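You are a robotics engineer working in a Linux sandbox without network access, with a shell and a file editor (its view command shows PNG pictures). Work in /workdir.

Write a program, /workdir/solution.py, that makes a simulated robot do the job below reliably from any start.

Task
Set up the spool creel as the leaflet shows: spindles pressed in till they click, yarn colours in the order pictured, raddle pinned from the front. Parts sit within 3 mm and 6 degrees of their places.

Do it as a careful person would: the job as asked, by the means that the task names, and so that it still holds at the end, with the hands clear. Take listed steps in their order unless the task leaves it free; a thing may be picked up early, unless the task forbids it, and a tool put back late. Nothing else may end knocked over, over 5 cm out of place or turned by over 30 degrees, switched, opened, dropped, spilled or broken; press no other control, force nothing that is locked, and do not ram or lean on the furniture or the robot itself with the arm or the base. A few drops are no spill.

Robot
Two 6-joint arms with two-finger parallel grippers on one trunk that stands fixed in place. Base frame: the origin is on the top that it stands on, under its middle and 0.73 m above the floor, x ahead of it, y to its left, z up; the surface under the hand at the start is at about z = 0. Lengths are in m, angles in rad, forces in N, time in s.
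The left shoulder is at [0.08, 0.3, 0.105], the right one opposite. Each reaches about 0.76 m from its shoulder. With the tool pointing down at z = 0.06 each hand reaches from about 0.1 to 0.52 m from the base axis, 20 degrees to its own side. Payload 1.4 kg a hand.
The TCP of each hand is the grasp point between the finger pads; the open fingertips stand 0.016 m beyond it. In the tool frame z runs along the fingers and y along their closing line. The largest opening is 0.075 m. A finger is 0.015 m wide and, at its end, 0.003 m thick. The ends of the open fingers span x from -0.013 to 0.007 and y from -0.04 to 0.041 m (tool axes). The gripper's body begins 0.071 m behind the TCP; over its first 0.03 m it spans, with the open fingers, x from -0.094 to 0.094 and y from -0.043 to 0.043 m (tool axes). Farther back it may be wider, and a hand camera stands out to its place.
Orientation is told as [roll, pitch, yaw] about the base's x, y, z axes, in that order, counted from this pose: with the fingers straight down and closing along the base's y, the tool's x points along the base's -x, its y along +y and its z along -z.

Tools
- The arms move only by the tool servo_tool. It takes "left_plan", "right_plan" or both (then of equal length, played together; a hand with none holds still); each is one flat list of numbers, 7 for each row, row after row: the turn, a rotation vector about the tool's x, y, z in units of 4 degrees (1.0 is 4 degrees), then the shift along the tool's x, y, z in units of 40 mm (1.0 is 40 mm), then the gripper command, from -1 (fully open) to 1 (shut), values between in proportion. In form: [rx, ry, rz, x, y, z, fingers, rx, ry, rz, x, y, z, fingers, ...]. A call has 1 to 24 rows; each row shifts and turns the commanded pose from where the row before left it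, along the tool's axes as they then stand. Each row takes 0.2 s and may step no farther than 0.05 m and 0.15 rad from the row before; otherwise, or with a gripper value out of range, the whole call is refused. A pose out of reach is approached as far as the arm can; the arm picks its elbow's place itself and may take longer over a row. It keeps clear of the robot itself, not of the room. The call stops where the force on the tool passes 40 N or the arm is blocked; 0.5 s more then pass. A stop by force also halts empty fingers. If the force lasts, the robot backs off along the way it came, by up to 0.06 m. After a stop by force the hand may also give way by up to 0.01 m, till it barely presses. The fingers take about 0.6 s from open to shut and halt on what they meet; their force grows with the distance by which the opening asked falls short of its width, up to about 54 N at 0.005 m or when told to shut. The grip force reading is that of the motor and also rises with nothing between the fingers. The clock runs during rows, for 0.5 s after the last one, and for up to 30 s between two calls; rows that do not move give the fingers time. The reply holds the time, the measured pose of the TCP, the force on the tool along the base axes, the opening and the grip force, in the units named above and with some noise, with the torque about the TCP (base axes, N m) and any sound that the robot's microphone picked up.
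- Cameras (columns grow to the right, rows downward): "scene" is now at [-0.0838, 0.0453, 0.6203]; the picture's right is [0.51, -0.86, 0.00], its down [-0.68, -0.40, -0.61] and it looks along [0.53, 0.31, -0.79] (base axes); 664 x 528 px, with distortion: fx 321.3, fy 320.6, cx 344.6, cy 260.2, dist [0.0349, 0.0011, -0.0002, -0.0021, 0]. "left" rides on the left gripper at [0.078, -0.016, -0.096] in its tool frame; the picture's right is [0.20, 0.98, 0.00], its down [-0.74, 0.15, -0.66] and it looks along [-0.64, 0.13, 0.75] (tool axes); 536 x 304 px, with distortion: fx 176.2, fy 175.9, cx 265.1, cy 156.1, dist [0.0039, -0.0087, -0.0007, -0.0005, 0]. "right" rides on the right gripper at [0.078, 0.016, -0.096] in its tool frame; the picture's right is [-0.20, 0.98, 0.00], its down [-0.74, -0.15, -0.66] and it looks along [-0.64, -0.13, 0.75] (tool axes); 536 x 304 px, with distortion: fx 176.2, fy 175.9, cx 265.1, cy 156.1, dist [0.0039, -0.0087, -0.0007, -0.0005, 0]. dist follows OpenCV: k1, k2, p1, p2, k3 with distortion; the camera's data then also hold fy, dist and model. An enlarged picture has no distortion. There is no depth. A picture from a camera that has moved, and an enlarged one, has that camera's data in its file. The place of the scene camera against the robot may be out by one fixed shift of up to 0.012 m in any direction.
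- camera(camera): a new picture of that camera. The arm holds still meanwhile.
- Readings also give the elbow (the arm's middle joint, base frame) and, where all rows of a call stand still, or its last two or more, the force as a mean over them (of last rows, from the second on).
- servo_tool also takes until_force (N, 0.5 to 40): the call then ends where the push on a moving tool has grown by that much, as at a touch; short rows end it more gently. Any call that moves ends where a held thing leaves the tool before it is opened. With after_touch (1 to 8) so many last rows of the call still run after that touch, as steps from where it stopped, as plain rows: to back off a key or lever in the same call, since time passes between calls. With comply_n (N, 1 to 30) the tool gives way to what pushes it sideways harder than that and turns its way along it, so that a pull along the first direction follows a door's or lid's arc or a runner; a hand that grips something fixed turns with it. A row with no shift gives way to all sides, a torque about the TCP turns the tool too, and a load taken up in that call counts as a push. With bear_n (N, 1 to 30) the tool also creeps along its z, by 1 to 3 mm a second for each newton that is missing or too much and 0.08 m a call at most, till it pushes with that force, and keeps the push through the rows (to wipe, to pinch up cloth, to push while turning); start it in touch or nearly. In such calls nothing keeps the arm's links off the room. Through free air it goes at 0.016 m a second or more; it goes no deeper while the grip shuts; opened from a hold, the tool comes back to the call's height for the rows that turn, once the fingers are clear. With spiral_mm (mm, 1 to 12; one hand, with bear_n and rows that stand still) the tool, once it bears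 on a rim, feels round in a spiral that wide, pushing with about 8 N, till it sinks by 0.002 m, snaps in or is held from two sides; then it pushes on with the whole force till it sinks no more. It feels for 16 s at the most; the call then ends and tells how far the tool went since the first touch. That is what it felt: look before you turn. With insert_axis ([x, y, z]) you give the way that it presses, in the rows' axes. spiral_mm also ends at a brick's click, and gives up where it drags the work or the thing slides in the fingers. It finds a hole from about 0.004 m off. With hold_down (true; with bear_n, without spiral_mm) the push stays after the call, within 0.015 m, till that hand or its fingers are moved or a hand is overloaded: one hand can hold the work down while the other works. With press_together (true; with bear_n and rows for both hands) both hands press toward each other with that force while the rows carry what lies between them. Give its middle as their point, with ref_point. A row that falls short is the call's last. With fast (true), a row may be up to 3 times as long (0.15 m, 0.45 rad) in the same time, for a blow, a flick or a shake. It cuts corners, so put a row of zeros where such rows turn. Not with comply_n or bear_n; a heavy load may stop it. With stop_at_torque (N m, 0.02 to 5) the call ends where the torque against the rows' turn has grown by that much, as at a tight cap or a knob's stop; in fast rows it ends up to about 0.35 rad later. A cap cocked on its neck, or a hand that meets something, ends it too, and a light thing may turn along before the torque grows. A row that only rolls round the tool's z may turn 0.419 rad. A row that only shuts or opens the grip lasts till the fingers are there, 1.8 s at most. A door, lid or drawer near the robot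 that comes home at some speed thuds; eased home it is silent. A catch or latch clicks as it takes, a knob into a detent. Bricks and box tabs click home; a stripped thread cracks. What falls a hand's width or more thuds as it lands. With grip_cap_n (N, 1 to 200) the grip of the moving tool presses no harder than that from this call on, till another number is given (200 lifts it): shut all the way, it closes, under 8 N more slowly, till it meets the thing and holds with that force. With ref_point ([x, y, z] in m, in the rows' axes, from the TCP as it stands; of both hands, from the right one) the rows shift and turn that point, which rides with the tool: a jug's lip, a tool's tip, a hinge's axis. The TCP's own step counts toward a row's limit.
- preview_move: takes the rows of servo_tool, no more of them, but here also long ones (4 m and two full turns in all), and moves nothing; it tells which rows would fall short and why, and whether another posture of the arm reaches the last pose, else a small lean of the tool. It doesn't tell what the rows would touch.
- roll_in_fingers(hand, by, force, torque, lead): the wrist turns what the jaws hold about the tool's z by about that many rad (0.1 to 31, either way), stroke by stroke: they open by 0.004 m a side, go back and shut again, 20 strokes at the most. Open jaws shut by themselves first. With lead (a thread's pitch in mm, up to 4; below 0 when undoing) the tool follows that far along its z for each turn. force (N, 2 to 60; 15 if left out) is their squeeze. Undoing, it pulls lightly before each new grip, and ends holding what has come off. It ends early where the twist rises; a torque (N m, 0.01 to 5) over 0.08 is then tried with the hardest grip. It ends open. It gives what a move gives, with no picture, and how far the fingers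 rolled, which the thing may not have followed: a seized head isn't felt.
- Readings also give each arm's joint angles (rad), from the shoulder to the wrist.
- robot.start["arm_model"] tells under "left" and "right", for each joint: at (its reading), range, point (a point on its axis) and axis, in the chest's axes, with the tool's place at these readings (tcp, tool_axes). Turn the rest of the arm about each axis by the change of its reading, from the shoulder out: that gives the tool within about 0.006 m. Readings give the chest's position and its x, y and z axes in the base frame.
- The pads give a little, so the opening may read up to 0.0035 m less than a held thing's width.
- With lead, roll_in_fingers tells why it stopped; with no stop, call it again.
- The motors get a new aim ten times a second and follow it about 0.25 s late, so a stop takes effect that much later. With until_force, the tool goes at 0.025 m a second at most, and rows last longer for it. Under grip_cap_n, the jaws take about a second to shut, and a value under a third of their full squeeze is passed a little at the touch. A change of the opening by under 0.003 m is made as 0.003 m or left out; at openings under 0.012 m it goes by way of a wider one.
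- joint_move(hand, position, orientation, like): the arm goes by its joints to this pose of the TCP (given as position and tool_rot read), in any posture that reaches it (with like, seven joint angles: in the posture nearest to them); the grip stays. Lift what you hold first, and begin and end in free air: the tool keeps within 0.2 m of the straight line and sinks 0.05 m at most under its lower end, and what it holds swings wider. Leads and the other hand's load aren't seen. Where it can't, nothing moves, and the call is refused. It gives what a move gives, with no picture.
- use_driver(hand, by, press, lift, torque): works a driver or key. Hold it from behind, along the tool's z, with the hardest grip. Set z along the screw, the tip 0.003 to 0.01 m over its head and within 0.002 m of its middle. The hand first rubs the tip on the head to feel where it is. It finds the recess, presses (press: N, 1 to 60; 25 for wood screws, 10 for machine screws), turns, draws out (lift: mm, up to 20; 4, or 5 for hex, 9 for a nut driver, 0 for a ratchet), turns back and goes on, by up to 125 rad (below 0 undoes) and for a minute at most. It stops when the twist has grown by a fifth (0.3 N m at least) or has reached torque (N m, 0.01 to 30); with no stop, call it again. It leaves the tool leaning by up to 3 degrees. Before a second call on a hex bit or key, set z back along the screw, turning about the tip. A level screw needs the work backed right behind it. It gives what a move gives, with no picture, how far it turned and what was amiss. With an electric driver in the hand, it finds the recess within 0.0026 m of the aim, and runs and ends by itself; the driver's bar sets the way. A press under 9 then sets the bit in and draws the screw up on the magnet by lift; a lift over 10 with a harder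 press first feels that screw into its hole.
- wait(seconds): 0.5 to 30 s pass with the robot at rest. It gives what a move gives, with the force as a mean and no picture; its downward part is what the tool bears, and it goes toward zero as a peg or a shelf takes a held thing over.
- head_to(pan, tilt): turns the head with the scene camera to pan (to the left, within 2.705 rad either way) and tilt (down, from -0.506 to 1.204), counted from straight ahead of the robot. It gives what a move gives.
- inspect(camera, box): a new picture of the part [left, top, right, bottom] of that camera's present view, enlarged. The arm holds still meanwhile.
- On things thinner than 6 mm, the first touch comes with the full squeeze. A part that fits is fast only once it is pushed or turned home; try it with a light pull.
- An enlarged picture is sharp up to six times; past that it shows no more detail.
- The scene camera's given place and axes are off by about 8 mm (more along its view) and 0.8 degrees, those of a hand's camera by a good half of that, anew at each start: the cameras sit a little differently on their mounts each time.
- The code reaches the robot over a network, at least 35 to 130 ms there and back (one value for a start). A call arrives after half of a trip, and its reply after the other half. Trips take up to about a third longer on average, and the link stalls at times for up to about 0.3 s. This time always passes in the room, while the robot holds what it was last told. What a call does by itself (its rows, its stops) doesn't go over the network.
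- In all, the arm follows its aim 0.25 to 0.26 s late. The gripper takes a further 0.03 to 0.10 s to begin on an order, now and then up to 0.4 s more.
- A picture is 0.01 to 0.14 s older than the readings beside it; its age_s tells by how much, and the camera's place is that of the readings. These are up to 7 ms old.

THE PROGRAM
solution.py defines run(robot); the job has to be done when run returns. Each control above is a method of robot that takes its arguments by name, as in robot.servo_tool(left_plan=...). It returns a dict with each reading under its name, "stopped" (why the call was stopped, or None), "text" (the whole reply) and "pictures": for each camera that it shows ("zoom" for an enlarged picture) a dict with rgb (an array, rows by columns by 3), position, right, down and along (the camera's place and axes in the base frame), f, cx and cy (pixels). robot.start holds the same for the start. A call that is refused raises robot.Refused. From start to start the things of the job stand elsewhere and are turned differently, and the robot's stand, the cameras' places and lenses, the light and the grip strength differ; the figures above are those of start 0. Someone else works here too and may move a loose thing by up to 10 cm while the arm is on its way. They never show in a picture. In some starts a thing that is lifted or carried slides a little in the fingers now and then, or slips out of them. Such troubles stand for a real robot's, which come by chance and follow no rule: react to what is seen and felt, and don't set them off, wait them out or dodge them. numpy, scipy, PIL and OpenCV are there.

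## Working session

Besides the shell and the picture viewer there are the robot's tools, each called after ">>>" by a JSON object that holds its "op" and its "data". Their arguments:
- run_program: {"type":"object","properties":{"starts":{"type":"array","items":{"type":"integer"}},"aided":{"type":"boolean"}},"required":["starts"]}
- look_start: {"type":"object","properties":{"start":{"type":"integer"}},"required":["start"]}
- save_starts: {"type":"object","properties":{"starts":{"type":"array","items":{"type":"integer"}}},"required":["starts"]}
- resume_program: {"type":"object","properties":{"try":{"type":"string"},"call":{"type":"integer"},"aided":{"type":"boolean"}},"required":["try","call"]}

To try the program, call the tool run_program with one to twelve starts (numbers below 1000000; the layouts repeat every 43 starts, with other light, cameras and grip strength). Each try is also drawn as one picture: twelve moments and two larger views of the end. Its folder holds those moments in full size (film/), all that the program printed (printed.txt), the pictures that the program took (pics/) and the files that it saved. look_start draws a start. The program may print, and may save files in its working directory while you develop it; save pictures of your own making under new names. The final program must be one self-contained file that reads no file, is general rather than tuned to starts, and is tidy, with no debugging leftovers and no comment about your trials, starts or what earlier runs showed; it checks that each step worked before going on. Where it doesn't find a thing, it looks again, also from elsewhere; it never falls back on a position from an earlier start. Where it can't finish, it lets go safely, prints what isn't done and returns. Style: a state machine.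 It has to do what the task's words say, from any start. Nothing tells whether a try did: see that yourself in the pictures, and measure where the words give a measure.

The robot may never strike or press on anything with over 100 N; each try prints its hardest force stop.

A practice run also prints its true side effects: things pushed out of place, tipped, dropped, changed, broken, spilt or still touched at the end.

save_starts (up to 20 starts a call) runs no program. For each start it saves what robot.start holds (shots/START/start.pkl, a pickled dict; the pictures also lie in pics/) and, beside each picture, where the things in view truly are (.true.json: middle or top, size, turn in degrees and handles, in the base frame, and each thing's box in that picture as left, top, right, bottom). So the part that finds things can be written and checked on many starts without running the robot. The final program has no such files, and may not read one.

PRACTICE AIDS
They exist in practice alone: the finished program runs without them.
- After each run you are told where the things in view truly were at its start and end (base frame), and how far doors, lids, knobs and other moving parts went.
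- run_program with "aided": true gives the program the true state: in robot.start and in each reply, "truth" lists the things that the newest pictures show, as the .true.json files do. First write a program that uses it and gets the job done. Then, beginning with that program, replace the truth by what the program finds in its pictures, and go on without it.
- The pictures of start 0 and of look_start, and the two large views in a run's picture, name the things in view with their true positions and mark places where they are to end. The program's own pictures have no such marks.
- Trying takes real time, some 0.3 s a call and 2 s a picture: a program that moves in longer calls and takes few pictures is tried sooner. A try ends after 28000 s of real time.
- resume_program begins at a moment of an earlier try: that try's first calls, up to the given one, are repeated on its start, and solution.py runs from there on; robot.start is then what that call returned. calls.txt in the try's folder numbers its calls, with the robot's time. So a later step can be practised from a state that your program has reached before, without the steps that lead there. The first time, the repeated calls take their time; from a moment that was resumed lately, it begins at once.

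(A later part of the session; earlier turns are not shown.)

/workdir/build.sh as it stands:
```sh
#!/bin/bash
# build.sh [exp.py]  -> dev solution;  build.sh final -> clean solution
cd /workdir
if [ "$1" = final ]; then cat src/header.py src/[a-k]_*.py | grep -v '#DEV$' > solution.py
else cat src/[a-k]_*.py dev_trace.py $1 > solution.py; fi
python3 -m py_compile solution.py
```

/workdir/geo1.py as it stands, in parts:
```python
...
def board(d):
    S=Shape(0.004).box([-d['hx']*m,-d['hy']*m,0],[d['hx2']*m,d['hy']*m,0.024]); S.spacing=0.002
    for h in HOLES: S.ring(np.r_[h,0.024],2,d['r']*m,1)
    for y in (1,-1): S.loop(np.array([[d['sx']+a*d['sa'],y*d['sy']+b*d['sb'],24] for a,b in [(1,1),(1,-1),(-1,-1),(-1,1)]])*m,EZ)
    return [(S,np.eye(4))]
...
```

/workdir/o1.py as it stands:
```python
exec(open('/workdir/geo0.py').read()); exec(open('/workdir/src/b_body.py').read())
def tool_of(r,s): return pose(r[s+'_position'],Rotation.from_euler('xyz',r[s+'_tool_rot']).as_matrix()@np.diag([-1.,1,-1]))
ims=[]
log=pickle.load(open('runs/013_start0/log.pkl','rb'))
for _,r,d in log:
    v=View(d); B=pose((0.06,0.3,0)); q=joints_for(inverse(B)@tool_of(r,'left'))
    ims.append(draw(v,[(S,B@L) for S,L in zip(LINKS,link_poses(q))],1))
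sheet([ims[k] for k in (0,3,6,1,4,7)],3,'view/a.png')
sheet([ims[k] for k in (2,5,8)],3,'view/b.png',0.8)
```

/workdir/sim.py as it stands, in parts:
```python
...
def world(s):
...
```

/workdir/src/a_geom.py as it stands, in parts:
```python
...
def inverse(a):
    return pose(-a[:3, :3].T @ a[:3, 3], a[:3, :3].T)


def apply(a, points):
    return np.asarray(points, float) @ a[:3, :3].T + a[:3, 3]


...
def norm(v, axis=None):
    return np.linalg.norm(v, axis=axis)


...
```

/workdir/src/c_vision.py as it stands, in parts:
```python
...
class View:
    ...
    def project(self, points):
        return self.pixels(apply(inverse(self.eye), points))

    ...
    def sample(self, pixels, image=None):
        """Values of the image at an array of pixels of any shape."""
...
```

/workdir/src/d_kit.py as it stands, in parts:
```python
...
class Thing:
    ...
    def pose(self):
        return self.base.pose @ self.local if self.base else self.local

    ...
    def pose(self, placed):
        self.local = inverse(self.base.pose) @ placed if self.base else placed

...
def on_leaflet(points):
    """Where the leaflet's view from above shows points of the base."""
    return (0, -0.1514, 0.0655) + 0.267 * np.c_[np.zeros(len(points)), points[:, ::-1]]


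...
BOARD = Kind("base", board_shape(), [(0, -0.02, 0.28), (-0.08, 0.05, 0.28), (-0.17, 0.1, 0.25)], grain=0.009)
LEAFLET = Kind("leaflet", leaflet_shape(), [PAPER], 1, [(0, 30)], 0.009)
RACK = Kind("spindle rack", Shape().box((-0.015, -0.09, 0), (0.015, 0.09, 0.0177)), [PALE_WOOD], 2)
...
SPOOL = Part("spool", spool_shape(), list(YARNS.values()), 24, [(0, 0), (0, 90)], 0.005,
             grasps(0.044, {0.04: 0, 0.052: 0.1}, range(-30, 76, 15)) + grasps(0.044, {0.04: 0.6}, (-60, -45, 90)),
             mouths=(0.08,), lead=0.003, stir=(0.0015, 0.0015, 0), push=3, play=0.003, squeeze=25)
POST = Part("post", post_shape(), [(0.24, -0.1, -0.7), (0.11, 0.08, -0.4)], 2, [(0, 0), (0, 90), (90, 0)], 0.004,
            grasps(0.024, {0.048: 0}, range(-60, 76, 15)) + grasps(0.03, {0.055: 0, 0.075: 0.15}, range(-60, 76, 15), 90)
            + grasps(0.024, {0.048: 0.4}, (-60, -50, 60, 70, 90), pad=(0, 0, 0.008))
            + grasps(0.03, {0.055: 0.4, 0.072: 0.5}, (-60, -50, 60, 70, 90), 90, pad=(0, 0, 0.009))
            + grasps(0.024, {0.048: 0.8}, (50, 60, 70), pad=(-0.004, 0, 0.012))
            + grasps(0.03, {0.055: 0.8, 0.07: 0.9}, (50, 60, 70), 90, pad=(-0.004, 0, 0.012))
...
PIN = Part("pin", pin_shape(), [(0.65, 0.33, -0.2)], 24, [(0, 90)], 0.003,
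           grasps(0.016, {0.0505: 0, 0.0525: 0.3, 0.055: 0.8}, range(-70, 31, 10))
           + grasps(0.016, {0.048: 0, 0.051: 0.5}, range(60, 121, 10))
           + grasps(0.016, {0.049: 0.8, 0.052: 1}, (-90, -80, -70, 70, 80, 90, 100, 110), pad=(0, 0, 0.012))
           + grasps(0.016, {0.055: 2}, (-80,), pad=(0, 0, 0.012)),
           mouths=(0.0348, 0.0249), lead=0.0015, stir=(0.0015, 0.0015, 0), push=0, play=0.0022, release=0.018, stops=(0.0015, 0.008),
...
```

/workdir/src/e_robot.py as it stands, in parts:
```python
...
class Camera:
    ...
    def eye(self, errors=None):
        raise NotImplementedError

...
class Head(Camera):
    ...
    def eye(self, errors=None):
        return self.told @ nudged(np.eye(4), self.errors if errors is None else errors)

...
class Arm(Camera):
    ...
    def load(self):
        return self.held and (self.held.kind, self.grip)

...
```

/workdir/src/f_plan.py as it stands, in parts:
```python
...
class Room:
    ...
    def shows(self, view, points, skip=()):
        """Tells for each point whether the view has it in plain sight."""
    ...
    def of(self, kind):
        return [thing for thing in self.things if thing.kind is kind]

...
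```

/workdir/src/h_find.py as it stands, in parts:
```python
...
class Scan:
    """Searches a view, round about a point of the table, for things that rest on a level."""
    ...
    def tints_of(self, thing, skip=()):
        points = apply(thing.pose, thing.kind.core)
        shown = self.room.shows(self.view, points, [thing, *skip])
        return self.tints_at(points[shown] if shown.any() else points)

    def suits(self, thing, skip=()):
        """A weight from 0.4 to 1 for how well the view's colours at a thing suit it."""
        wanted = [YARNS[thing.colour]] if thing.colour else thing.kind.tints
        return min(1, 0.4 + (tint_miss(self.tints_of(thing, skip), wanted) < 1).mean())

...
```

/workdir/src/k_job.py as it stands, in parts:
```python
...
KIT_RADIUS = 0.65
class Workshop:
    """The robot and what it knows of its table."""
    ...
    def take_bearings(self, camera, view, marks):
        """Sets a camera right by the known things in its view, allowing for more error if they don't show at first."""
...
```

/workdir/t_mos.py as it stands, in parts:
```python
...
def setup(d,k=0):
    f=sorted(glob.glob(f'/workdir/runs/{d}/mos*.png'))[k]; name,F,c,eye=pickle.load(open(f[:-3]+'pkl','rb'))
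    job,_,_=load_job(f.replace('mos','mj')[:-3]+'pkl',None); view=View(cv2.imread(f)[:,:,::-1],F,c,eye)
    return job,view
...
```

```bash
cd /workdir; cat src/d_kit.py; cat /tmp/o7.py; cat t_mos.py
```

```text
# ----------------------------------------------------------------------------------------------
# The kit. A part's origin is the end that goes in first, and its z points out of its seat.
# ----------------------------------------------------------------------------------------------

PAD = np.array([-0.003, 0, 0.003])
DOWN = np.diag([-1.0, 1.0, -1.0])
Grasp = collections.namedtuple("Grasp", "tool width cost")


def grasps(width, heights, tilts, azimuth=0, along=(0,), pad=PAD):
    """Tool poses in a part's frame. heights maps where the pads may sit to what that costs."""
    found = []
    for (height, cost), tilt, aside in itertools.product(heights.items(), tilts, along):
        at = flat_pose(0, 0, azimuth * DEG) @ pose((aside, 0, height), turn(-EY * tilt * DEG) @ DOWN)
        found.append(Grasp(at @ pose(-np.array(pad)), width, cost))
    return found


class Kind:
    """A sort of thing.

    tints are the colours that it shows, turns tells how many turns about its z look alike, tips by which
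    angles (about x, about y) it is tipped when it rests on a level, and grain how finely it is searched for.
    """

    def __init__(self, name, shape, tints, turns=1, tips=((0, 0),), grain=0.005):
        self.name, self.shape, self.tints, self.round, self.grain = name, shape, np.array(tints), turns > 2, grain
        self.turns = np.array([flat_pose(0, 0, 2 * np.pi * k / turns) for k in range(turns)])
        self.corners = shape.corners()
        self.middle = self.corners.mean(0)
        inner = np.random.default_rng(0).uniform(shape.low, shape.high, (3000, 3))
        self.core = inner[shape.distance(inner) < -0.0015][:60]
        tipped = [pose(rotation=turn(np.r_[tip, 0] * DEG)) for tip in tips]
        self.rests = [shifted(rest, -EZ * shape.lowest(rest)) for rest in tipped]
        self.slots = []

    def balls(self):
        skin = self.shape.skin(0.009)
        return np.c_[skin, np.tile((0.001, -0.008), (len(skin), 1))]

    def alike(self, a, b, within):
        """Tells whether two poses look the same."""
        return norm((a @ self.turns - b) @ np.c_[self.corners, np.ones(8)].T, 1).max(1).min() < within


class Part(Kind):
    """A sort of thing that is to be put into a seat.

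    It is held by one of the grasps in holds, with the force squeeze.
    On the way there its feet meet mouths at these heights over the seat, a taper as long as lead
    guides them in, stir is how widely it feels for them, and push is the force that seats it at the most.
    The fingers open by release to let go. Where they can't follow it all the way, it is let go at another of
    the stops and one of the pushes does the rest. It is home when it is measured no more than play over the seat.
    """

    def __init__(self, name, shape, tints, turns, tips, grain, holds, mouths, lead, stir, push, play,
                 squeeze=200, feet=((0, 0, 0),), release=0.008, stops=(0,), pushes=()):
        super().__init__(name, shape, tints, turns, tips, grain)
        hand = np.vstack([hand_balls((0.078, y, -0.096)) for y in (0.016, -0.016)])
        self.grasps = [g for g in holds if (shape.distance(apply(g.tool, hand[:, :3])) - hand[:, 3]).min() > 0.004]
        self.mouths, self.lead, self.push, self.play, self.squeeze = mouths, lead, push, play, squeeze
        self.stir, self.feet = np.array(stir), np.array(feet, float)
        self.release, self.stops, self.pushes = release, stops, pushes


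class Thing:
    """A thing in the room. It follows its base, the thing that it sits in."""

    def __init__(self, kind, placed):
        self.kind, self.local, self.base, self.colour, self.home = kind, placed, None, None, False
        self.slots = kind.slots

    @property
    def pose(self):
        return self.base.pose @ self.local if self.base else self.local

    @pose.setter
    def pose(self, placed):
        self.local = inverse(self.base.pose) @ placed if self.base else placed

    def sit_in(self, base):
        placed, self.base = self.pose, base
        self.pose = placed

    @contextlib.contextmanager
    def supposed_at(self, placed):
        """Lets a plan be tried with the thing at another pose."""
        before, self.pose = self.local, placed
        yield
        self.local = before

    @property
    def pivot(self):
        """The point of its own that it turns about when it gives."""
        return np.zeros(3) if self.home else self.kind.middle

    @property
    def name(self):
        return f"{self.colour} {self.kind.name}" if self.colour else self.kind.name

    @property
    def middle(self):
        return apply(self.pose, self.kind.middle)

    def corners(self):
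        return apply(self.pose, self.kind.corners)


def socket(shape, x, y, z, half_x, half_y):
    return shape.loop(np.array([(x + a * half_x, y + b * half_y, z) for a, b in ((1, 1), (-1, 1), (-1, -1), (1, -1))]), EZ)


def board_shape():
    shape = Shape().box((-0.087, -0.17, 0), (0.087, 0.17, BOARD_TOP))
    for x, y in HOLES:
        shape.ring((x, y, BOARD_TOP), 2, 0.0041, 1)
    for x, y in SOCKETS:
        socket(shape, x, y, BOARD_TOP, 0.0092, 0.0072)
    return shape


def holder_shape():
    shape = Shape().box((-0.0219, -0.0523, 0), (0.0219, 0.0523, 0.0177))
    for y in (0.0325, -0.0325):
        socket(shape, 0, y, 0.0177, 0.01, 0.008)
    return shape


def rests_shape():
    shape = Shape()
    for y, side in itertools.product((0.09, -0.09), (1, -1)):
        near, far = sorted((side * 0.006, side * 0.0148))
        shape.box((near, y - 0.0118, 0), (far, y + 0.0118, 0.0171))
    return shape


def leaflet_shape():
    shape = Shape(0.004).box((0, -0.2105, 0), (0.03, 0.2105, 0.302), False)
    shape.loop([(0, -0.2105, 0), (0, 0.2105, 0), (0, 0.2105, 0.302), (0, -0.2105, 0.302)])
    for y in (-0.101, 0, 0.101):
        shape.line((0, y, 0.0075), (0, y, 0.271))
    for z in (0.1395, 0.271):
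        shape.line((0, -0.2, z), (0, 0.2, z))
    return shape.loop(on_leaflet(np.array([(1, 1), (-1, 1), (-1, -1), (1, -1)]) * (0.087, 0.17)))


def on_leaflet(points):
    """Where the leaflet's view from above shows points of the base."""
    return (0, -0.1514, 0.0655) + 0.267 * np.c_[np.zeros(len(points)), points[:, ::-1]]


def spindle_shape():
    shape = Shape().rod((0, 0), 2, 0, 0.0143, 0.004, (False, False)).rod((0, 0), 2, 0.0143, 0.0252, 0.0119)
    return shape.rod((0, 0), 2, 0.0252, 0.103, 0.004, (False, False)).rod((0, 0), 2, 0.103, 0.106, 0.002, edges=False)


def spool_shape():
    shape = Shape().rod((0, 0), 2, 0.002, 0.066, 0.0218).rod((0, 0), 2, 0, 0.068, 0.007, edges=False)
    return shape.ring((0, 0, 0.068), 2, 0.0046, 1).ring((0, 0, 0), 2, 0.0046, -1)


def post_shape():
    shape = Shape().box((-0.009, -0.007, 0.0016), (0.009, 0.007, 0.016)).box((-0.007, -0.005, 0), (0.007, 0.005, 0.002), False)
    shape.box((-0.01475, -0.01175, 0.016), (0.01475, 0.01175, 0.0617), False)
    half = [(0.01475, 0.016), (0.01475, 0.0856), (0.00555, 0.0856), (0.00555, 0.0617)]
    shape.prism(half + [(-x, z) for x, z in half[::-1]], 1, -0.01175, 0.01175)
    for side in (1, -1):
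        near, far = sorted((side * 0.00555, side * 0.01475))
        shape.box((near, -0.01175, 0.0617), (far, 0.01175, 0.0856), False)
        shape.ring((side * 0.015, 0, POST_EYE), 0, 0.0035, side)
    return shape


def raddle_shape():
    shape = Shape().box((-0.0049, -0.1222, 0), (0.0049, 0.1222, 0.009), False).box((-0.0049, -0.15, 0.009), (0.0049, 0.15, 0.0294), False)
    half = [(0.1222, 0), (0.1222, 0.009), (0.1499, 0.009), (0.1499, 0.0294)]
    shape.prism(half + [(-y, z) for y, z in half[::-1]], 0, -0.0049, 0.0049)
    for end in (1, -1):
        for side in (1, -1):
            shape.ring((side * 0.005, end * 0.135, RADDLE_EYE), 0, 0.0038, side)
        for y in (0.025, 0.05, 0.075, 0.1):
            shape.rod((0, end * y), 2, 0.0294, 0.049, 0.0019, (False, False))
    return shape


def pin_shape():
    shape = Shape(0.001).rod((0, 0), 2, 0.0025, 0.035, 0.003, (False, False)).rod((0, 0), 2, 0.036, 0.048, 0.0079)
    shape.rod((0, 0), 2, 0, 0.0025, 0.0016, edges=False).rod((0, 0), 2, 0.035, 0.051, 0.0049, edges=False)
    return shape.ring((0, 0, 0), 2, 0.0016).ring((0, 0, 0.051), 2, 0.0049, 1)


BOARD_TOP = 0.024
POST_EYE = 0.073
RADDLE_EYE = 0.0191
HOLES = np.array([(0.058, 0.125), (0, 0.075), (0.058, 0.025), (0, -0.025), (0.058, -0.075), (0, -0.125)])
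SOCKETS = np.array([(-0.062, 0.135), (-0.062, -0.135)])

# Tints are redness, blueness and lightness: logarithms of ratios, counted from the table's colour.
PAPER, PALE_WOOD, BLACK = (-0.22, 0.4, 0.4), (-0.12, 0.19, 0.15), (-0.2, 0.38, -0.9)
YARNS = {"blue": (-0.5, 1.0, -1.05), "orange": (0.36, -0.5, 0), "cream": (-0.14, 0.26, 0.05), "green": (-0.43, -0.3, -0.55),
         "yellow": (0.06, -0.8, 0), "red": (1.03, 0.46, -0.9), "pink": (0.36, 0.57, -0.2), "purple": (0.32, 0.92, -0.9)}

BOARD = Kind("base", board_shape(), [(0, -0.02, 0.28), (-0.08, 0.05, 0.28), (-0.17, 0.1, 0.25)], grain=0.009)
LEAFLET = Kind("leaflet", leaflet_shape(), [PAPER], 1, [(0, 30)], 0.009)
RACK = Kind("spindle rack", Shape().box((-0.015, -0.09, 0), (0.015, 0.09, 0.0177)), [PALE_WOOD], 2)
HOLDER = Kind("post holder", holder_shape(), [PALE_WOOD], 2)
BLOCK = Kind("pin block", Shape().box((-0.0124, -0.0449, 0), (0.0124, 0.0449, 0.0396)), [PALE_WOOD])
RESTS = Kind("raddle rests", rests_shape(), [(-0.09, 0.13, -0.2)], 2, grain=0.004)

SPINDLE = Part("spindle", spindle_shape(), [BLACK, (-0.08, 0.21, 0)], 24, [(0, 95.8)], 0.004,
               grasps(0.008, {0.058: 0, 0.07: 0.15, 0.085: 0.4, 0.097: 0.8}, range(0, 76, 15))
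               + grasps(0.008, {0.05: 1.5, 0.062: 1.5}, (-60, -50), pad=(0.002, 0, 0.011))
               + grasps(0.008, {0.05: 2}, (75, 90), pad=(0, 0, 0.01)),
               mouths=(0.014,), lead=0.001, stir=(0.0018, 0.0018, 0), push=33, play=0.002)
SPOOL = Part("spool", spool_shape(), list(YARNS.values()), 24, [(0, 0), (0, 90)], 0.005,
             grasps(0.044, {0.04: 0, 0.052: 0.1}, range(-30, 76, 15)) + grasps(0.044, {0.04: 0.6}, (-60, -45, 90)),
             mouths=(0.08,), lead=0.003, stir=(0.0015, 0.0015, 0), push=3, play=0.003, squeeze=25)
POST = Part("post", post_shape(), [(0.24, -0.1, -0.7), (0.11, 0.08, -0.4)], 2, [(0, 0), (0, 90), (90, 0)], 0.004,
            grasps(0.024, {0.048: 0}, range(-60, 76, 15)) + grasps(0.03, {0.055: 0, 0.075: 0.15}, range(-60, 76, 15), 90)
            + grasps(0.024, {0.048: 0.4}, (-60, -50, 60, 70, 90), pad=(0, 0, 0.008))
            + grasps(0.03, {0.055: 0.4, 0.072: 0.5}, (-60, -50, 60, 70, 90), 90, pad=(0, 0, 0.009))
            + grasps(0.024, {0.048: 0.8}, (50, 60, 70), pad=(-0.004, 0, 0.012))
            + grasps(0.03, {0.055: 0.8, 0.07: 0.9}, (50, 60, 70), 90, pad=(-0.004, 0, 0.012))
            + grasps(0.03, {0.08: 1}, range(-30, 46, 15), 90, pad=(0, 0, 0.009))
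            + grasps(0.024, {0.077: 2}, range(-15, 46, 15), 0, (0.01, -0.01), pad=(0, 0, 0.009))
            + grasps(0.024, {0.028: 1.5}, (-90, 90, 105), pad=(0, 0, 0.009))
            + grasps(0.03, {0.028: 1.5, 0.042: 1}, (-90, 90, 105), 90, pad=(0, 0, 0.009)),
            mouths=(0.016,), lead=0.002, stir=(0.0015, 0.0015, 0), push=10, play=0.003)
RADDLE = Part("raddle", raddle_shape(), [(-0.1, 0.13, 0.2)], 2, [(0, 0), (0, 90)], 0.006,
              grasps(0.01, {0.02: 0}, range(-45, 46, 15), 90, (0, 0.037, -0.037, 0.062, -0.062))
              + grasps(0.01, {0.02: 3}, range(-45, 61, 15), 90, (0.113, -0.113, 0.138, -0.138)),
              mouths=(0.0236, 0.009), lead=0.002, stir=(0.0015, 0.002, 0.01), push=8, play=0.0045, feet=((0, 0.135, 0), (0, -0.135, 0)))
PIN = Part("pin", pin_shape(), [(0.65, 0.33, -0.2)], 24, [(0, 90)], 0.003,
           grasps(0.016, {0.0505: 0, 0.0525: 0.3, 0.055: 0.8}, range(-70, 31, 10))
           + grasps(0.016, {0.048: 0, 0.051: 0.5}, range(60, 121, 10))
           + grasps(0.016, {0.049: 0.8, 0.052: 1}, (-90, -80, -70, 70, 80, 90, 100, 110), pad=(0, 0, 0.012))
           + grasps(0.016, {0.055: 2}, (-80,), pad=(0, 0, 0.012)),
           mouths=(0.0348, 0.0249), lead=0.0015, stir=(0.0015, 0.0015, 0), push=0, play=0.0022, release=0.018, stops=(0.0015, 0.008),
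           pushes=grasps(0, {0.051: 0}, (-10, 0, 10), pad=(0, 0, 0.016)) + grasps(0, {0.051: 0}, (70, 80, 90), pad=(0.007, 0, 0.01))
           + grasps(0, {0.0515: 0}, (-40, -50, -60), pad=(-0.0135, 0, 0.01))
           + grasps(0, {0.0535: 0.5}, (-75,), pad=(-0.0117, 0, 0.012)) + grasps(0, {0.0555: 1.5}, (-90,), pad=(-0.0095, 0, 0.0145)))

FROM_BEHIND = grasps(0, {0: 0}, (-90, -100, -110), pad=(0.007, 0, 0.01))

LEAFLET.rests[0][2, 3] = 0.002
LEAFLET.core[:, 0] = 0.002
KIT = {BOARD: 1, LEAFLET: 1, HOLDER: 1, POST: 2, BLOCK: 1, RACK: 2, RADDLE: 1, SPINDLE: 6, PIN: 2, RESTS: 1, SPOOL: len(YARNS)}
PARTS = [kind for kind in KIT if isinstance(kind, Part)]
FIXTURES = [kind for kind in KIT if kind not in PARTS]
RACK.slots = [(SPINDLE, pose((0, y, 0.004))) for y in (0.07, 0, -0.07)]
HOLDER.slots = [(POST, pose((0, y, 0.002))) for y in (0.0325, -0.0325)]
BLOCK.slots = [(PIN, pose((0.0207, y, 0.028), turn(-EY * 92 * DEG))) for y in (0.027, -0.027)]
import sys; A=sys.argv[1:]
exec(open('/workdir/t_mos.py').read().split("if __name__")[0])
d=A[0]; s=int(d.split('start')[1]); kind=globals()[A[1]]
job,view=setup(d,0); w=job.shop; w.head.mosaic=lambda n: view; w.find_board(); room=w.room
B,T=world(s%43); M=w.board.pose@inverse(B)
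scan=Scan(room,w.head,view,w.board.middle,KIT_RADIUS)
keep=list(room.things); room.things[:]=[t for t in keep if list(KIT).index(t.kind)<list(KIT).index(kind)]
G=scan.guesses(kind); print(len(G))
for g in G[:40]: print((apply(g,kind.middle)*1000).round()[:2],round(np.degrees(np.arctan2(g[1,0],g[0,0]))),'%.2f'%scan.scores(kind,g,np.zeros((1,3)))[0],end='; ')
print()
for u in T:
    if u.kind is kind:
        p=M@u.pose; t,r=scan.confirm(kind,p); print('true',(apply(p,kind.middle)*1000).round(),'score %.2f'%scan.scores(kind,p,np.zeros((1,3)))[0],'rating %.2f'%r,'suits %.2f'%scan.suits(t),scan.filled_slots(t))
"""python3 t_mos.py [-v] RUNDIR...: the survey on the first saved mosaic"""
import sys,glob; ARGS=sys.argv[1:]
import os; os.makedirs(f'/tmp/m{os.getpid()}',exist_ok=True); os.chdir(f'/tmp/m{os.getpid()}')
src=open('/workdir/sim.py').read()
exec(open('/workdir/solution.py').read()); exec(open('/workdir/stub.py').read())
exec(src[src.index('def lying'):src.index('def find_board')])
def note(*a):
    if '-v' in ARGS and a[0] in('FOUND','   found?','leaflet'): print(*a)
trace_sight=lambda *a: None
def setup(d,k=0):
    f=sorted(glob.glob(f'/workdir/runs/{d}/mos*.png'))[k]; name,F,c,eye=pickle.load(open(f[:-3]+'pkl','rb'))
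    job,_,_=load_job(f.replace('mos','mj')[:-3]+'pkl',None); view=View(cv2.imread(f)[:,:,::-1],F,c,eye)
    return job,view
def judge(w,s):
    B,T=world(s%43); M=B@inverse(w.board.pose); out=[]
    for t in w.room.things:
        e=min([norm(apply(M,t.middle)-u.middle)*1000 for u in T if u.kind is t.kind and u.colour==t.colour]+[999])
        if e>(30 if t.kind is LEAFLET or t.colour in('pink','purple') else 10) and not(t.colour in('pink','purple') and e<150): out.append('FALSE %s %s'%(t.name,(t.middle*1000).round().astype(int)))
    miss=['%s'%(u.name) for u in T if not any(t.kind is u.kind and t.colour==u.colour and (norm(apply(M,t.middle)-u.middle)<0.03 or u.colour in('pink','purple')) for t in w.room.things)]
    return '%s | missing %s'%(', '.join(out),', '.join(miss))
if __name__=='__main__':
  for d in [a for a in ARGS if a[0]!='-']:
    job,view=setup(d); w=job.shop; w.head.mosaic=lambda n: view; t0=time.time(); s=int(d.split('start')[1])
    ok=w.find_board()
    print(d,'%.0fs'%(time.time()-t0),('' if w.colours else 'NOCOL ')+judge(w,s) if ok else 'NO BOARD',flush=True)
    if '-p' in ARGS and ok:
        h=(w.room.clutter.distances==0).sum(-1); b=w.room.clutter.bare
        im=np.dstack([np.uint8(h*10),np.uint8((b>0)*70+(b>.04)*70),np.uint8(h*10)])[::-1,::-1]
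        cv2.imwrite('/workdir/view/c_%d.png'%s,cv2.resize(im,None,fx=4,fy=4,interpolation=0))
```

```bash
cd /workdir; ./build.sh; sed -i 's/^job,view=setup(d,0); w=job.shop;/Workshop.look_behind_arms=lambda *a: None\njob,view=setup(d,0); w=job.shop;/' /tmp/o7.py; cp /tmp/o7.py o7.py; cp /tmp/o1.py o1.py; time python3 o7.py 051_start46 RACK; ls runs/051_start46 | head -40; cat o1.py
```

```text
40
[457.  94.] 0 0.38; [457. 144.] 0 0.40; [ 427. -146.] 0 0.38; [452. 169.] 4 0.37; [462.  94.] 176 0.36; [457. 174.] 0 0.34; [452. 124.] 0 0.32; [467. 224.] 0 0.33; [462. 224.] 172 0.31; [452. 199.] 4 0.30; [ 422. -146.] 4 0.31; [ 427. -176.] 0 0.29; [467. 119.] 176 0.28; [ 357. -106.] 176 0.29; [ 357. -176.] 0 0.26; [457. 199.] 8 0.23; [ 352. -111.] 4 0.24; [27. 64.] 96 0.24; [752.  14.] 88 0.11; [457.  49.] 0 0.24; [462.  54.] 172 0.21; [ 422. -186.] 176 0.23; [ 422. -116.] 4 0.22; [472. 274.] 176 0.23; [12. 59.] 100 0.23; [762.  14.] 88 0.10; [427. -71.] 88 0.22; [472. 149.] 15 0.21; [467. 274.] 172 0.21; [732.  14.] 88 0.10; [ 22. 279.] 4 0.21; [737. 554.] 115 0.21; [ 27. 279.] 0 0.21; [ 432. -101.] 84 0.20; [727. 549.] 115 0.20; [ 357. -171.] 169 0.20; [457.  24.] 0 0.20; [-8. 59.] 100 0.19; [767. 569.] 111 0.19; [ 372. -141.] 11 0.20; 
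true [ 355. -145.    9.] score 0.41 rating 1.02 suits 1.00 3
true [ 425. -144.    9.] score 0.37 rating 0.94 suits 0.95 3
calls.txt
ck0046.pkl
ck0075.pkl
ck0078.pkl
ck0097.pkl
ck0117.pkl
ck0119.pkl
ck0144.pkl
ck0165.pkl
ck0167.pkl
ck0188.pkl
film
film.png
fit001.jpg
fit002.jpg
fit003.jpg
fit004.jpg
fit005.jpg
fit006.jpg
fit007.jpg
fit008.jpg
fit009.jpg
fit010.jpg
fit011.jpg
fit012.jpg
fit013.jpg
fit014.jpg
fit015.jpg
fit016.jpg
fit017.jpg
fit018.jpg
fit019.jpg
fit020.jpg
fit021.jpg
fit022.jpg
fit023.jpg
fit024.jpg
fit025.jpg
fit026.jpg
fit027.jpg
import sys; sys.argv=['x']+sys.argv[1:]
A=sys.argv[1:]
exec(open('/workdir/t_mos.py').read().split("if __name__")[0])
d=A[0]; P=np.array([float(A[1]),float(A[2]),34])/1000
n=len(glob.glob(f'/workdir/runs/{d}/mos*.png')); ims=[]
for k in range(n):
    job,view=setup(d,k); room=job.shop.room
    sh=room.shows(view,P[None])[0]; px=view.project(P[None])[0]; ins=view.inside(px[None])[0] and apply(inverse(view.eye),P)[2]>0
    print(k,sorted(glob.glob(f'/workdir/runs/{d}/mos*.png'))[k][-8:-4],'shown' if sh else 'hid' if ins else '-',px.round(),(view.eye[:3,3]*1000).round(),len(room.of(SPOOL)))
    if ins:
        x,y=px.astype(int); im=np.pad(view.rgb,((100,100),(100,100),(0,0)))[y:y+200,x:x+200].copy(); cv2.putText(im,str(k),(5,20),0,.7,(255,255,0),2); ims.append(im)
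while len(ims)%6: ims.append(ims[0]*0)
cv2.imwrite('/workdir/view/a.png',np.vstack([np.hstack(ims[i:i+6]) for i in range(0,len(ims),6)])[:,:,::-1])
real	0m46.863s
user	0m47.295s
sys	0m0.168s
```

```bash
cd /workdir; grep -n "def shows" -A16 src/f_plan.py; grep -n "def crowded" -A14 src/f_plan.py; python3 o7.py 051_start82 POST; ls runs/051_start82/mos*.png | head -20; grep -n "leaflet\|FOUND\|found?" runs/051_start82/printed.txt | head -70 | cut -c1-170
```

```text
34:    def shows(self, view, points, skip=()):
35-        """Tells for each point whether the view has it in plain sight."""
36-        local = apply(inverse(view.eye), points)
37-        shown = (local[:, 2] > 0.02) & view.inside(view.pixels(local))
38-        solids = [(thing.kind.shape, thing.pose) for thing in self.things if thing not in skip]
39-        for arm in self.arms:
40-            own = norm(arm.eye()[:3, 3] - view.eye[:3, 3]) < 0.03
41-            solids += zip([*LINKS[:-1], gripper_shape(arm.opening) if own else LINKS[-1]], arm.links())
42-        for shape, placed in solids:
43-            back = inverse(placed)
44-            shown[shown] = shape.first_hit(apply(back, view.eye[:3, 3]), apply(back, points[shown]), 0.002) > 1
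45-        return shown
46-
47-    def of(self, kind):
48-        return [thing for thing in self.things if thing.kind is kind]
49-
50-    def arm_distance(self, points):
54:    def crowded(self, thing, depth, skip=()):
55-        """Tells whether a thing would reach that deep into another one."""
56-        points = apply(thing.pose, thing.kind.core)
57-        return any(np.sort(other.kind.shape.distance(apply(inverse(other.pose), points)))[4] < -depth
58-                   for other in self.things if other not in (thing, thing.base, *skip))
59-
60-    def space_round(self, fixture):
61-        """Least distance of a fixture from the other things on the table."""
62-        points = apply(fixture.pose, fixture.kind.balls[:, :3])
63-        others = [thing for thing in self.things if fixture not in (thing, thing.base)]
64-        return min([thing.kind.shape.distance(apply(inverse(thing.pose), points)).min() for thing in others]
65-                   + [self.clutter.distance(points).min()])
66-
67-    def clearance(self, arm, q, opening, load=None, skip=(), seats=()):
68-        """Least distance of the arm from anything, for each row of q. load is a kind and its grip.
40
[220.  26.] 0 0.27; [228.  26.] 0 0.24; [ 384. -126.] 60 0.24; [224.  22.] 180 0.22; [ 388. -126.] 75 0.25; [248.  26.] -174 0.23; [216.  26.] 0 0.24; [60. 34.] 0 0.24; [260.  26.] -174 0.23; [76. 34.] 0 0.24; [396.  -2.] 171 0.23; [392.  -2.] 93 0.22; [200.  22.] 90 0.26; [508. 526.] -137 0.17; [ 420. -134.] 161 0.15; [32. 26.] 90 0.22; [384.  94.] -12 0.22; [400.  90.] -93 0.21; [484. 502.] 135 0.18; [196.  18.] 92 0.19; [ 408. -134.] 67 0.20; [188.  26.] 0 0.20; [396.  70.] 93 0.19; [268.  50.] 180 0.19; [500. 514.] 50 0.20; [ 360. -182.] 6 0.20; [464. -26.] -79 0.20; [488. -22.] 174 0.13; [40. 26.]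 90 0.18; [56. 14.] -93 0.19; [224.  -6.] -177 0.19; [372. 106.] 30 0.16; [212.   2.] 0 0.18; [396. 118.] 85 0.18; [508. 238.] -6 0.18; [188.  18.] 92 0.14; [380. 106.] 15 0.17; [ 292. -190.] 143 0.17; [508. 362.] -159 0.17; [ 380. -186.] 98 0.15; 
true [ 376. -122.   43.] score 0.32 rating 0.56 suits 0.60 0
true [ 96. 417.  43.] score 0.10 rating 0.00 suits 0.57 0
runs/051_start82/mos0018.png
runs/051_start82/mos0030.png
runs/051_start82/mos0044.png
runs/051_start82/mos0060.png
runs/051_start82/mos0069.png
runs/051_start82/mos0075.png
runs/051_start82/mos0081.png
runs/051_start82/mos0631.png
runs/051_start82/mos0651.png
runs/051_start82/mos0657.png
runs/051_start82/mos0669.png
runs/051_start82/mos0685.png
runs/051_start82/mos0691.png
runs/051_start82/mos0703.png
runs/051_start82/mos0719.png
runs/051_start82/mos0725.png
runs/051_start82/mos0737.png
runs/051_start82/mos0753.png
runs/051_start82/mos0759.png
runs/051_start82/mos0771.png
1:Setback in 'look_round': the leaflet can't be read
2:Setback in 'look_round': the leaflet can't be read
```

```bash
cd /workdir; cat > o2.py <<'E'
import sys; A=sys.argv[1:]
exec(open('/workdir/t_mos.py').read().split("if __name__")[0])
Workshop.look_behind_arms=lambda *a: None
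np.set_printoptions(precision=2,suppress=True,linewidth=200)
for d in A:
    s=int(d.split('start')[1])
    fs=sorted(glob.glob(f'/workdir/runs/{d}/mos*.png'))
    job,view=setup(d,0); job2,_=setup(d,1); w=job.shop; room=w.room
    B,T=world(s%43); M=job2.shop.board.pose@inverse(B)
    view.eye=job2.shop.head.eye()
    for u in T: u.local=M@u.pose if not u.base else u.local
    room.things[:]=T
    scan=Scan(room,w.head,view,job2.shop.board.middle,KIT_RADIUS)
    print(d,'table',scan.table)
    for u in T:
        if u.kind in (POST,SPOOL,BOARD,LEAFLET,PIN,RACK): print('  ',u.name,np.median(scan.tints_of(u),0),'%.2f'%scan.suits(u))
E
python3 o2.py 051_start82 051_start46; python3 -c "
import cv2
a=cv2.imread('runs/051_start82/mos0018.png'); cv2.imwrite('view/a.png',cv2.resize(a,None,fx=.6,fy=.6,interpolation=cv2.INTER_AREA))"
```

```text
051_start82 table [166.72 123.15  76.44]
   base [ 0.01 -0.04  0.18] 1.00
   spindle rack [-0.1   0.13  0.3 ] 1.00
   spindle rack [-0.09  0.12  0.26] 1.00
   pin [ 0.73  0.32 -0.41] 1.00
   pin [ 0.79  0.24 -0.02] 1.00
   blue spool [-0.47  0.99 -1.4 ] 1.00
   orange spool [-0.15  0.33  0.27] 0.65
   cream spool [-0.12  0.2  -0.07] 1.00
   green spool [-0.49 -0.18 -0.43] 1.00
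   yellow spool [ 0.12 -0.93 -0.16] 1.00
   red spool [ 1.12  0.46 -0.94] 1.00
   post [ 0.31 -0.3  -0.03] 0.62
   post [-0.16  0.32  0.29] 0.57
   leaflet [-0.2   0.37  0.32] 1.00
   purple spool [ 0.4   0.94 -1.23] 1.00
   pink spool [ 0.44  0.54 -0.6 ] 1.00
051_start46 table [170.6  129.52  76.75]
   base [-0.   -0.01  0.3 ] 1.00
   spindle rack [-0.11  0.18  0.1 ] 1.00
   spindle rack [-0.12  0.2  -0.  ] 1.00
   pin [ 0.72  0.31 -0.18] 1.00
   pin [ 0.67  0.32 -0.3 ] 1.00
   blue spool [-0.47  1.02 -1.05] 1.00
   orange spool [ 0.44 -0.68 -0.28] 1.00
   cream spool [-0.1   0.21 -0.01] 1.00
   green spool [-0.48 -0.25 -0.41] 1.00
   yellow spool [ 0.14 -0.86 -0.15] 1.00
   red spool [ 1.02  0.49 -0.73] 1.00
   post [ 0.2  -0.15 -0.14] 1.00
   post [ 0.23 -0.1  -0.41] 1.00
   leaflet [-0.23  0.4   0.44] 1.00
   purple spool [ 0.32  0.93 -0.81] 1.00
   pink spool [ 0.37  0.58 -0.14] 1.00
```

View /workdir/view/a.png

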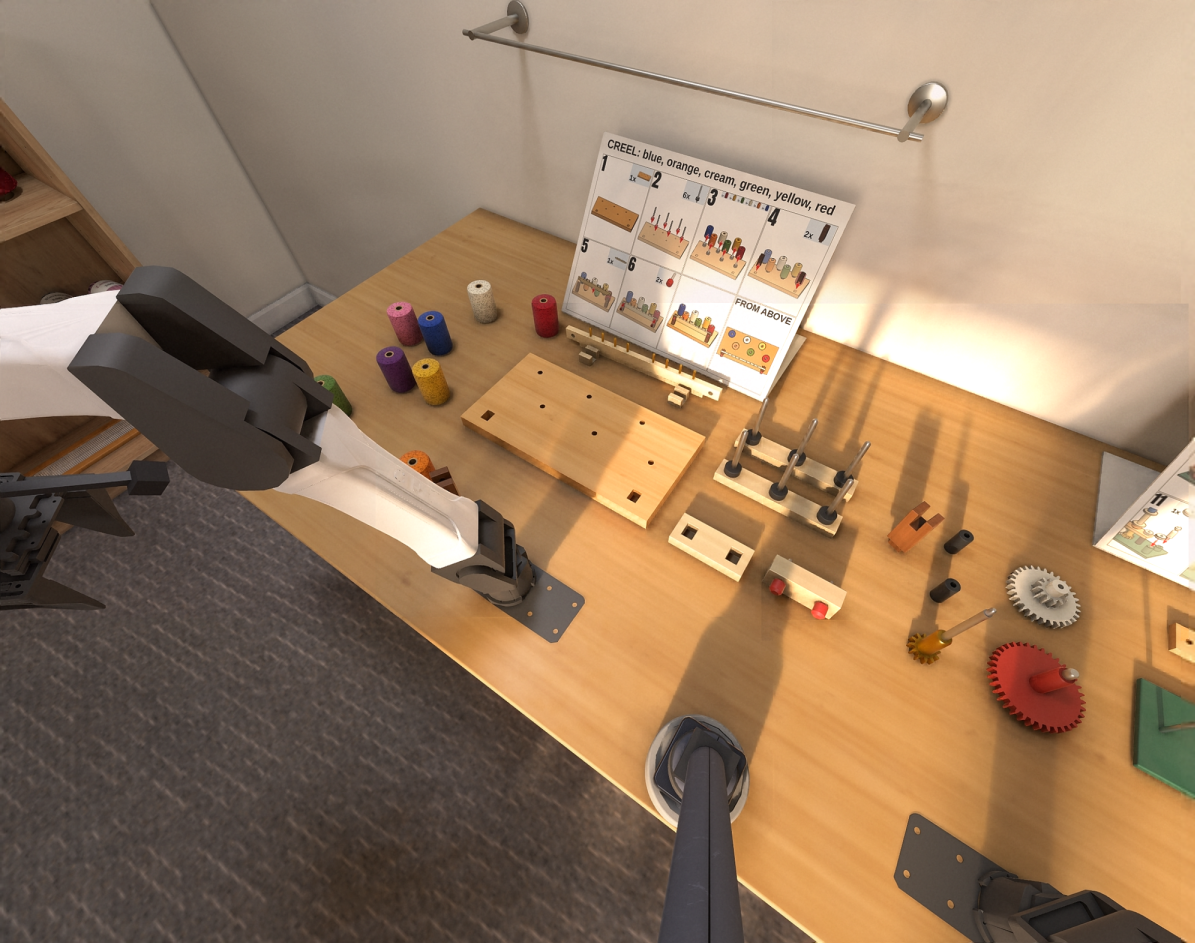

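```bash
cd /workdir; ls -d runs/*/ | while read d; do n=$(ls $d/mj*.pkl 2>/dev/null | wc -l); [ $n -gt 1 ] && echo -n "$(basename $d):$n "; done; echo; cat > o3.py <<'E'
import sys; A=sys.argv[1:]
exec(open('/workdir/t_mos.py').read().split("if __name__")[0])
np.set_printoptions(precision=2,suppress=True,linewidth=220)
out=[]
for d in A:
    fs=sorted(glob.glob(f'/workdir/runs/{d}/mos*.png'))
    for k in range(min(len(fs)-1,7)):
      try:
        job,view=setup(d,k); job2,_=setup(d,max(k,1)); name=pickle.load(open(fs[k][:-3]+'pkl','rb'))[0]
      except Exception as e: print(d,'skip',e); break
      w=job2.shop; room=w.room
      if not room.of(LEAFLET): continue
      L=room.of(LEAFLET)[0]
      cam=min([w.head]+w.arms,key=lambda c: norm(c.eye()[:3,3]-view.eye[:3,3]))
      if k==0: view.eye=w.head.eye(); cam=w.head
      c=apply(L.pose,on_leaflet(np.array([(1,1),(-1,1),(-1,-1),(1,-1)])*(.14,.19)))
      if not room.shows(view,c,[L]+([] if k else room.things)).all(): continue
      if k: w.take_bearings(cam,view,room.things)
      u,v=np.meshgrid(np.linspace(.22,-.22,220),np.linspace(.17,-.17,170))
      P=apply(L.pose,on_leaflet(np.c_[v.ravel(),u.ravel()]))
      im=view.sample(view.project(P)).reshape(170,220,3)
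      out.append((d,k,cam is w.head,im)); 
pickle.dump(out,open('/workdir/view/leaf.pkl','wb')); print(len(out))
E
time python3 o3.py $(ls runs | grep "^05[01]_\|^04[89]_")
```

```text
043_start43:3 043_start52:5 043_start56:2 043_start57:3 043_start60:5 043_start65:3 043_start66:5 043_start67:3 043_start73:3 043_start74:3 046_start126:7 046_start43:2 046_start44:3 046_start52:2 046_start57:3 046_start65:3 046_start66:3 046_start67:3 046_start98:27 047_start126:7 047_start21:3 047_start27:6 047_start46:2 047_start49:3 047_start52:3 047_start54:2 047_start78:2 047_start86:4 048_start126:2 048_start16:2 048_start21:3 048_start43:3 048_start46:2 048_start52:3 048_start54:2 048_start78:2 048_start8:7 050_start1:30 050_start15:3 050_start17:4 050_start2:3 050_start28:4 050_start36:4 050_start39:38 050_start41:31 050_start57:6 050_start6:6 051_start44:4 051_start46:3 051_start52:3 051_start56:5 051_start57:6 051_start60:4 051_start75:5 051_start78:5 051_start79:5 051_start82:20 
34
real	0m13.093s
user	0m11.702s
sys	0m1.124s
```

```bash
cd /workdir; python3 o3.py $(ls runs | grep "^05[01]_\|^04[3-9]_") | tail -3; python3 -c "
import pickle,numpy as np,cv2
o=pickle.load(open('view/leaf.pkl','rb'))
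ims=[]
for d,k,h,im in o:
    im=np.uint8(im).copy(); cv2.putText(im,d.replace('_start','/')+' %d%s'%(k,'H' if h else ''),(3,165),0,.5,(0,0,255),1); ims.append(cv2.resize(im,None,fx=.8,fy=.8,interpolation=cv2.INTER_AREA))
while len(ims)%9: ims.append(ims[0]*0)
cv2.imwrite('view/a.png',np.vstack([np.hstack(ims[i:i+9]) for i in range(0,len(ims),9)])[:,:,::-1])"
```

```text
67
```

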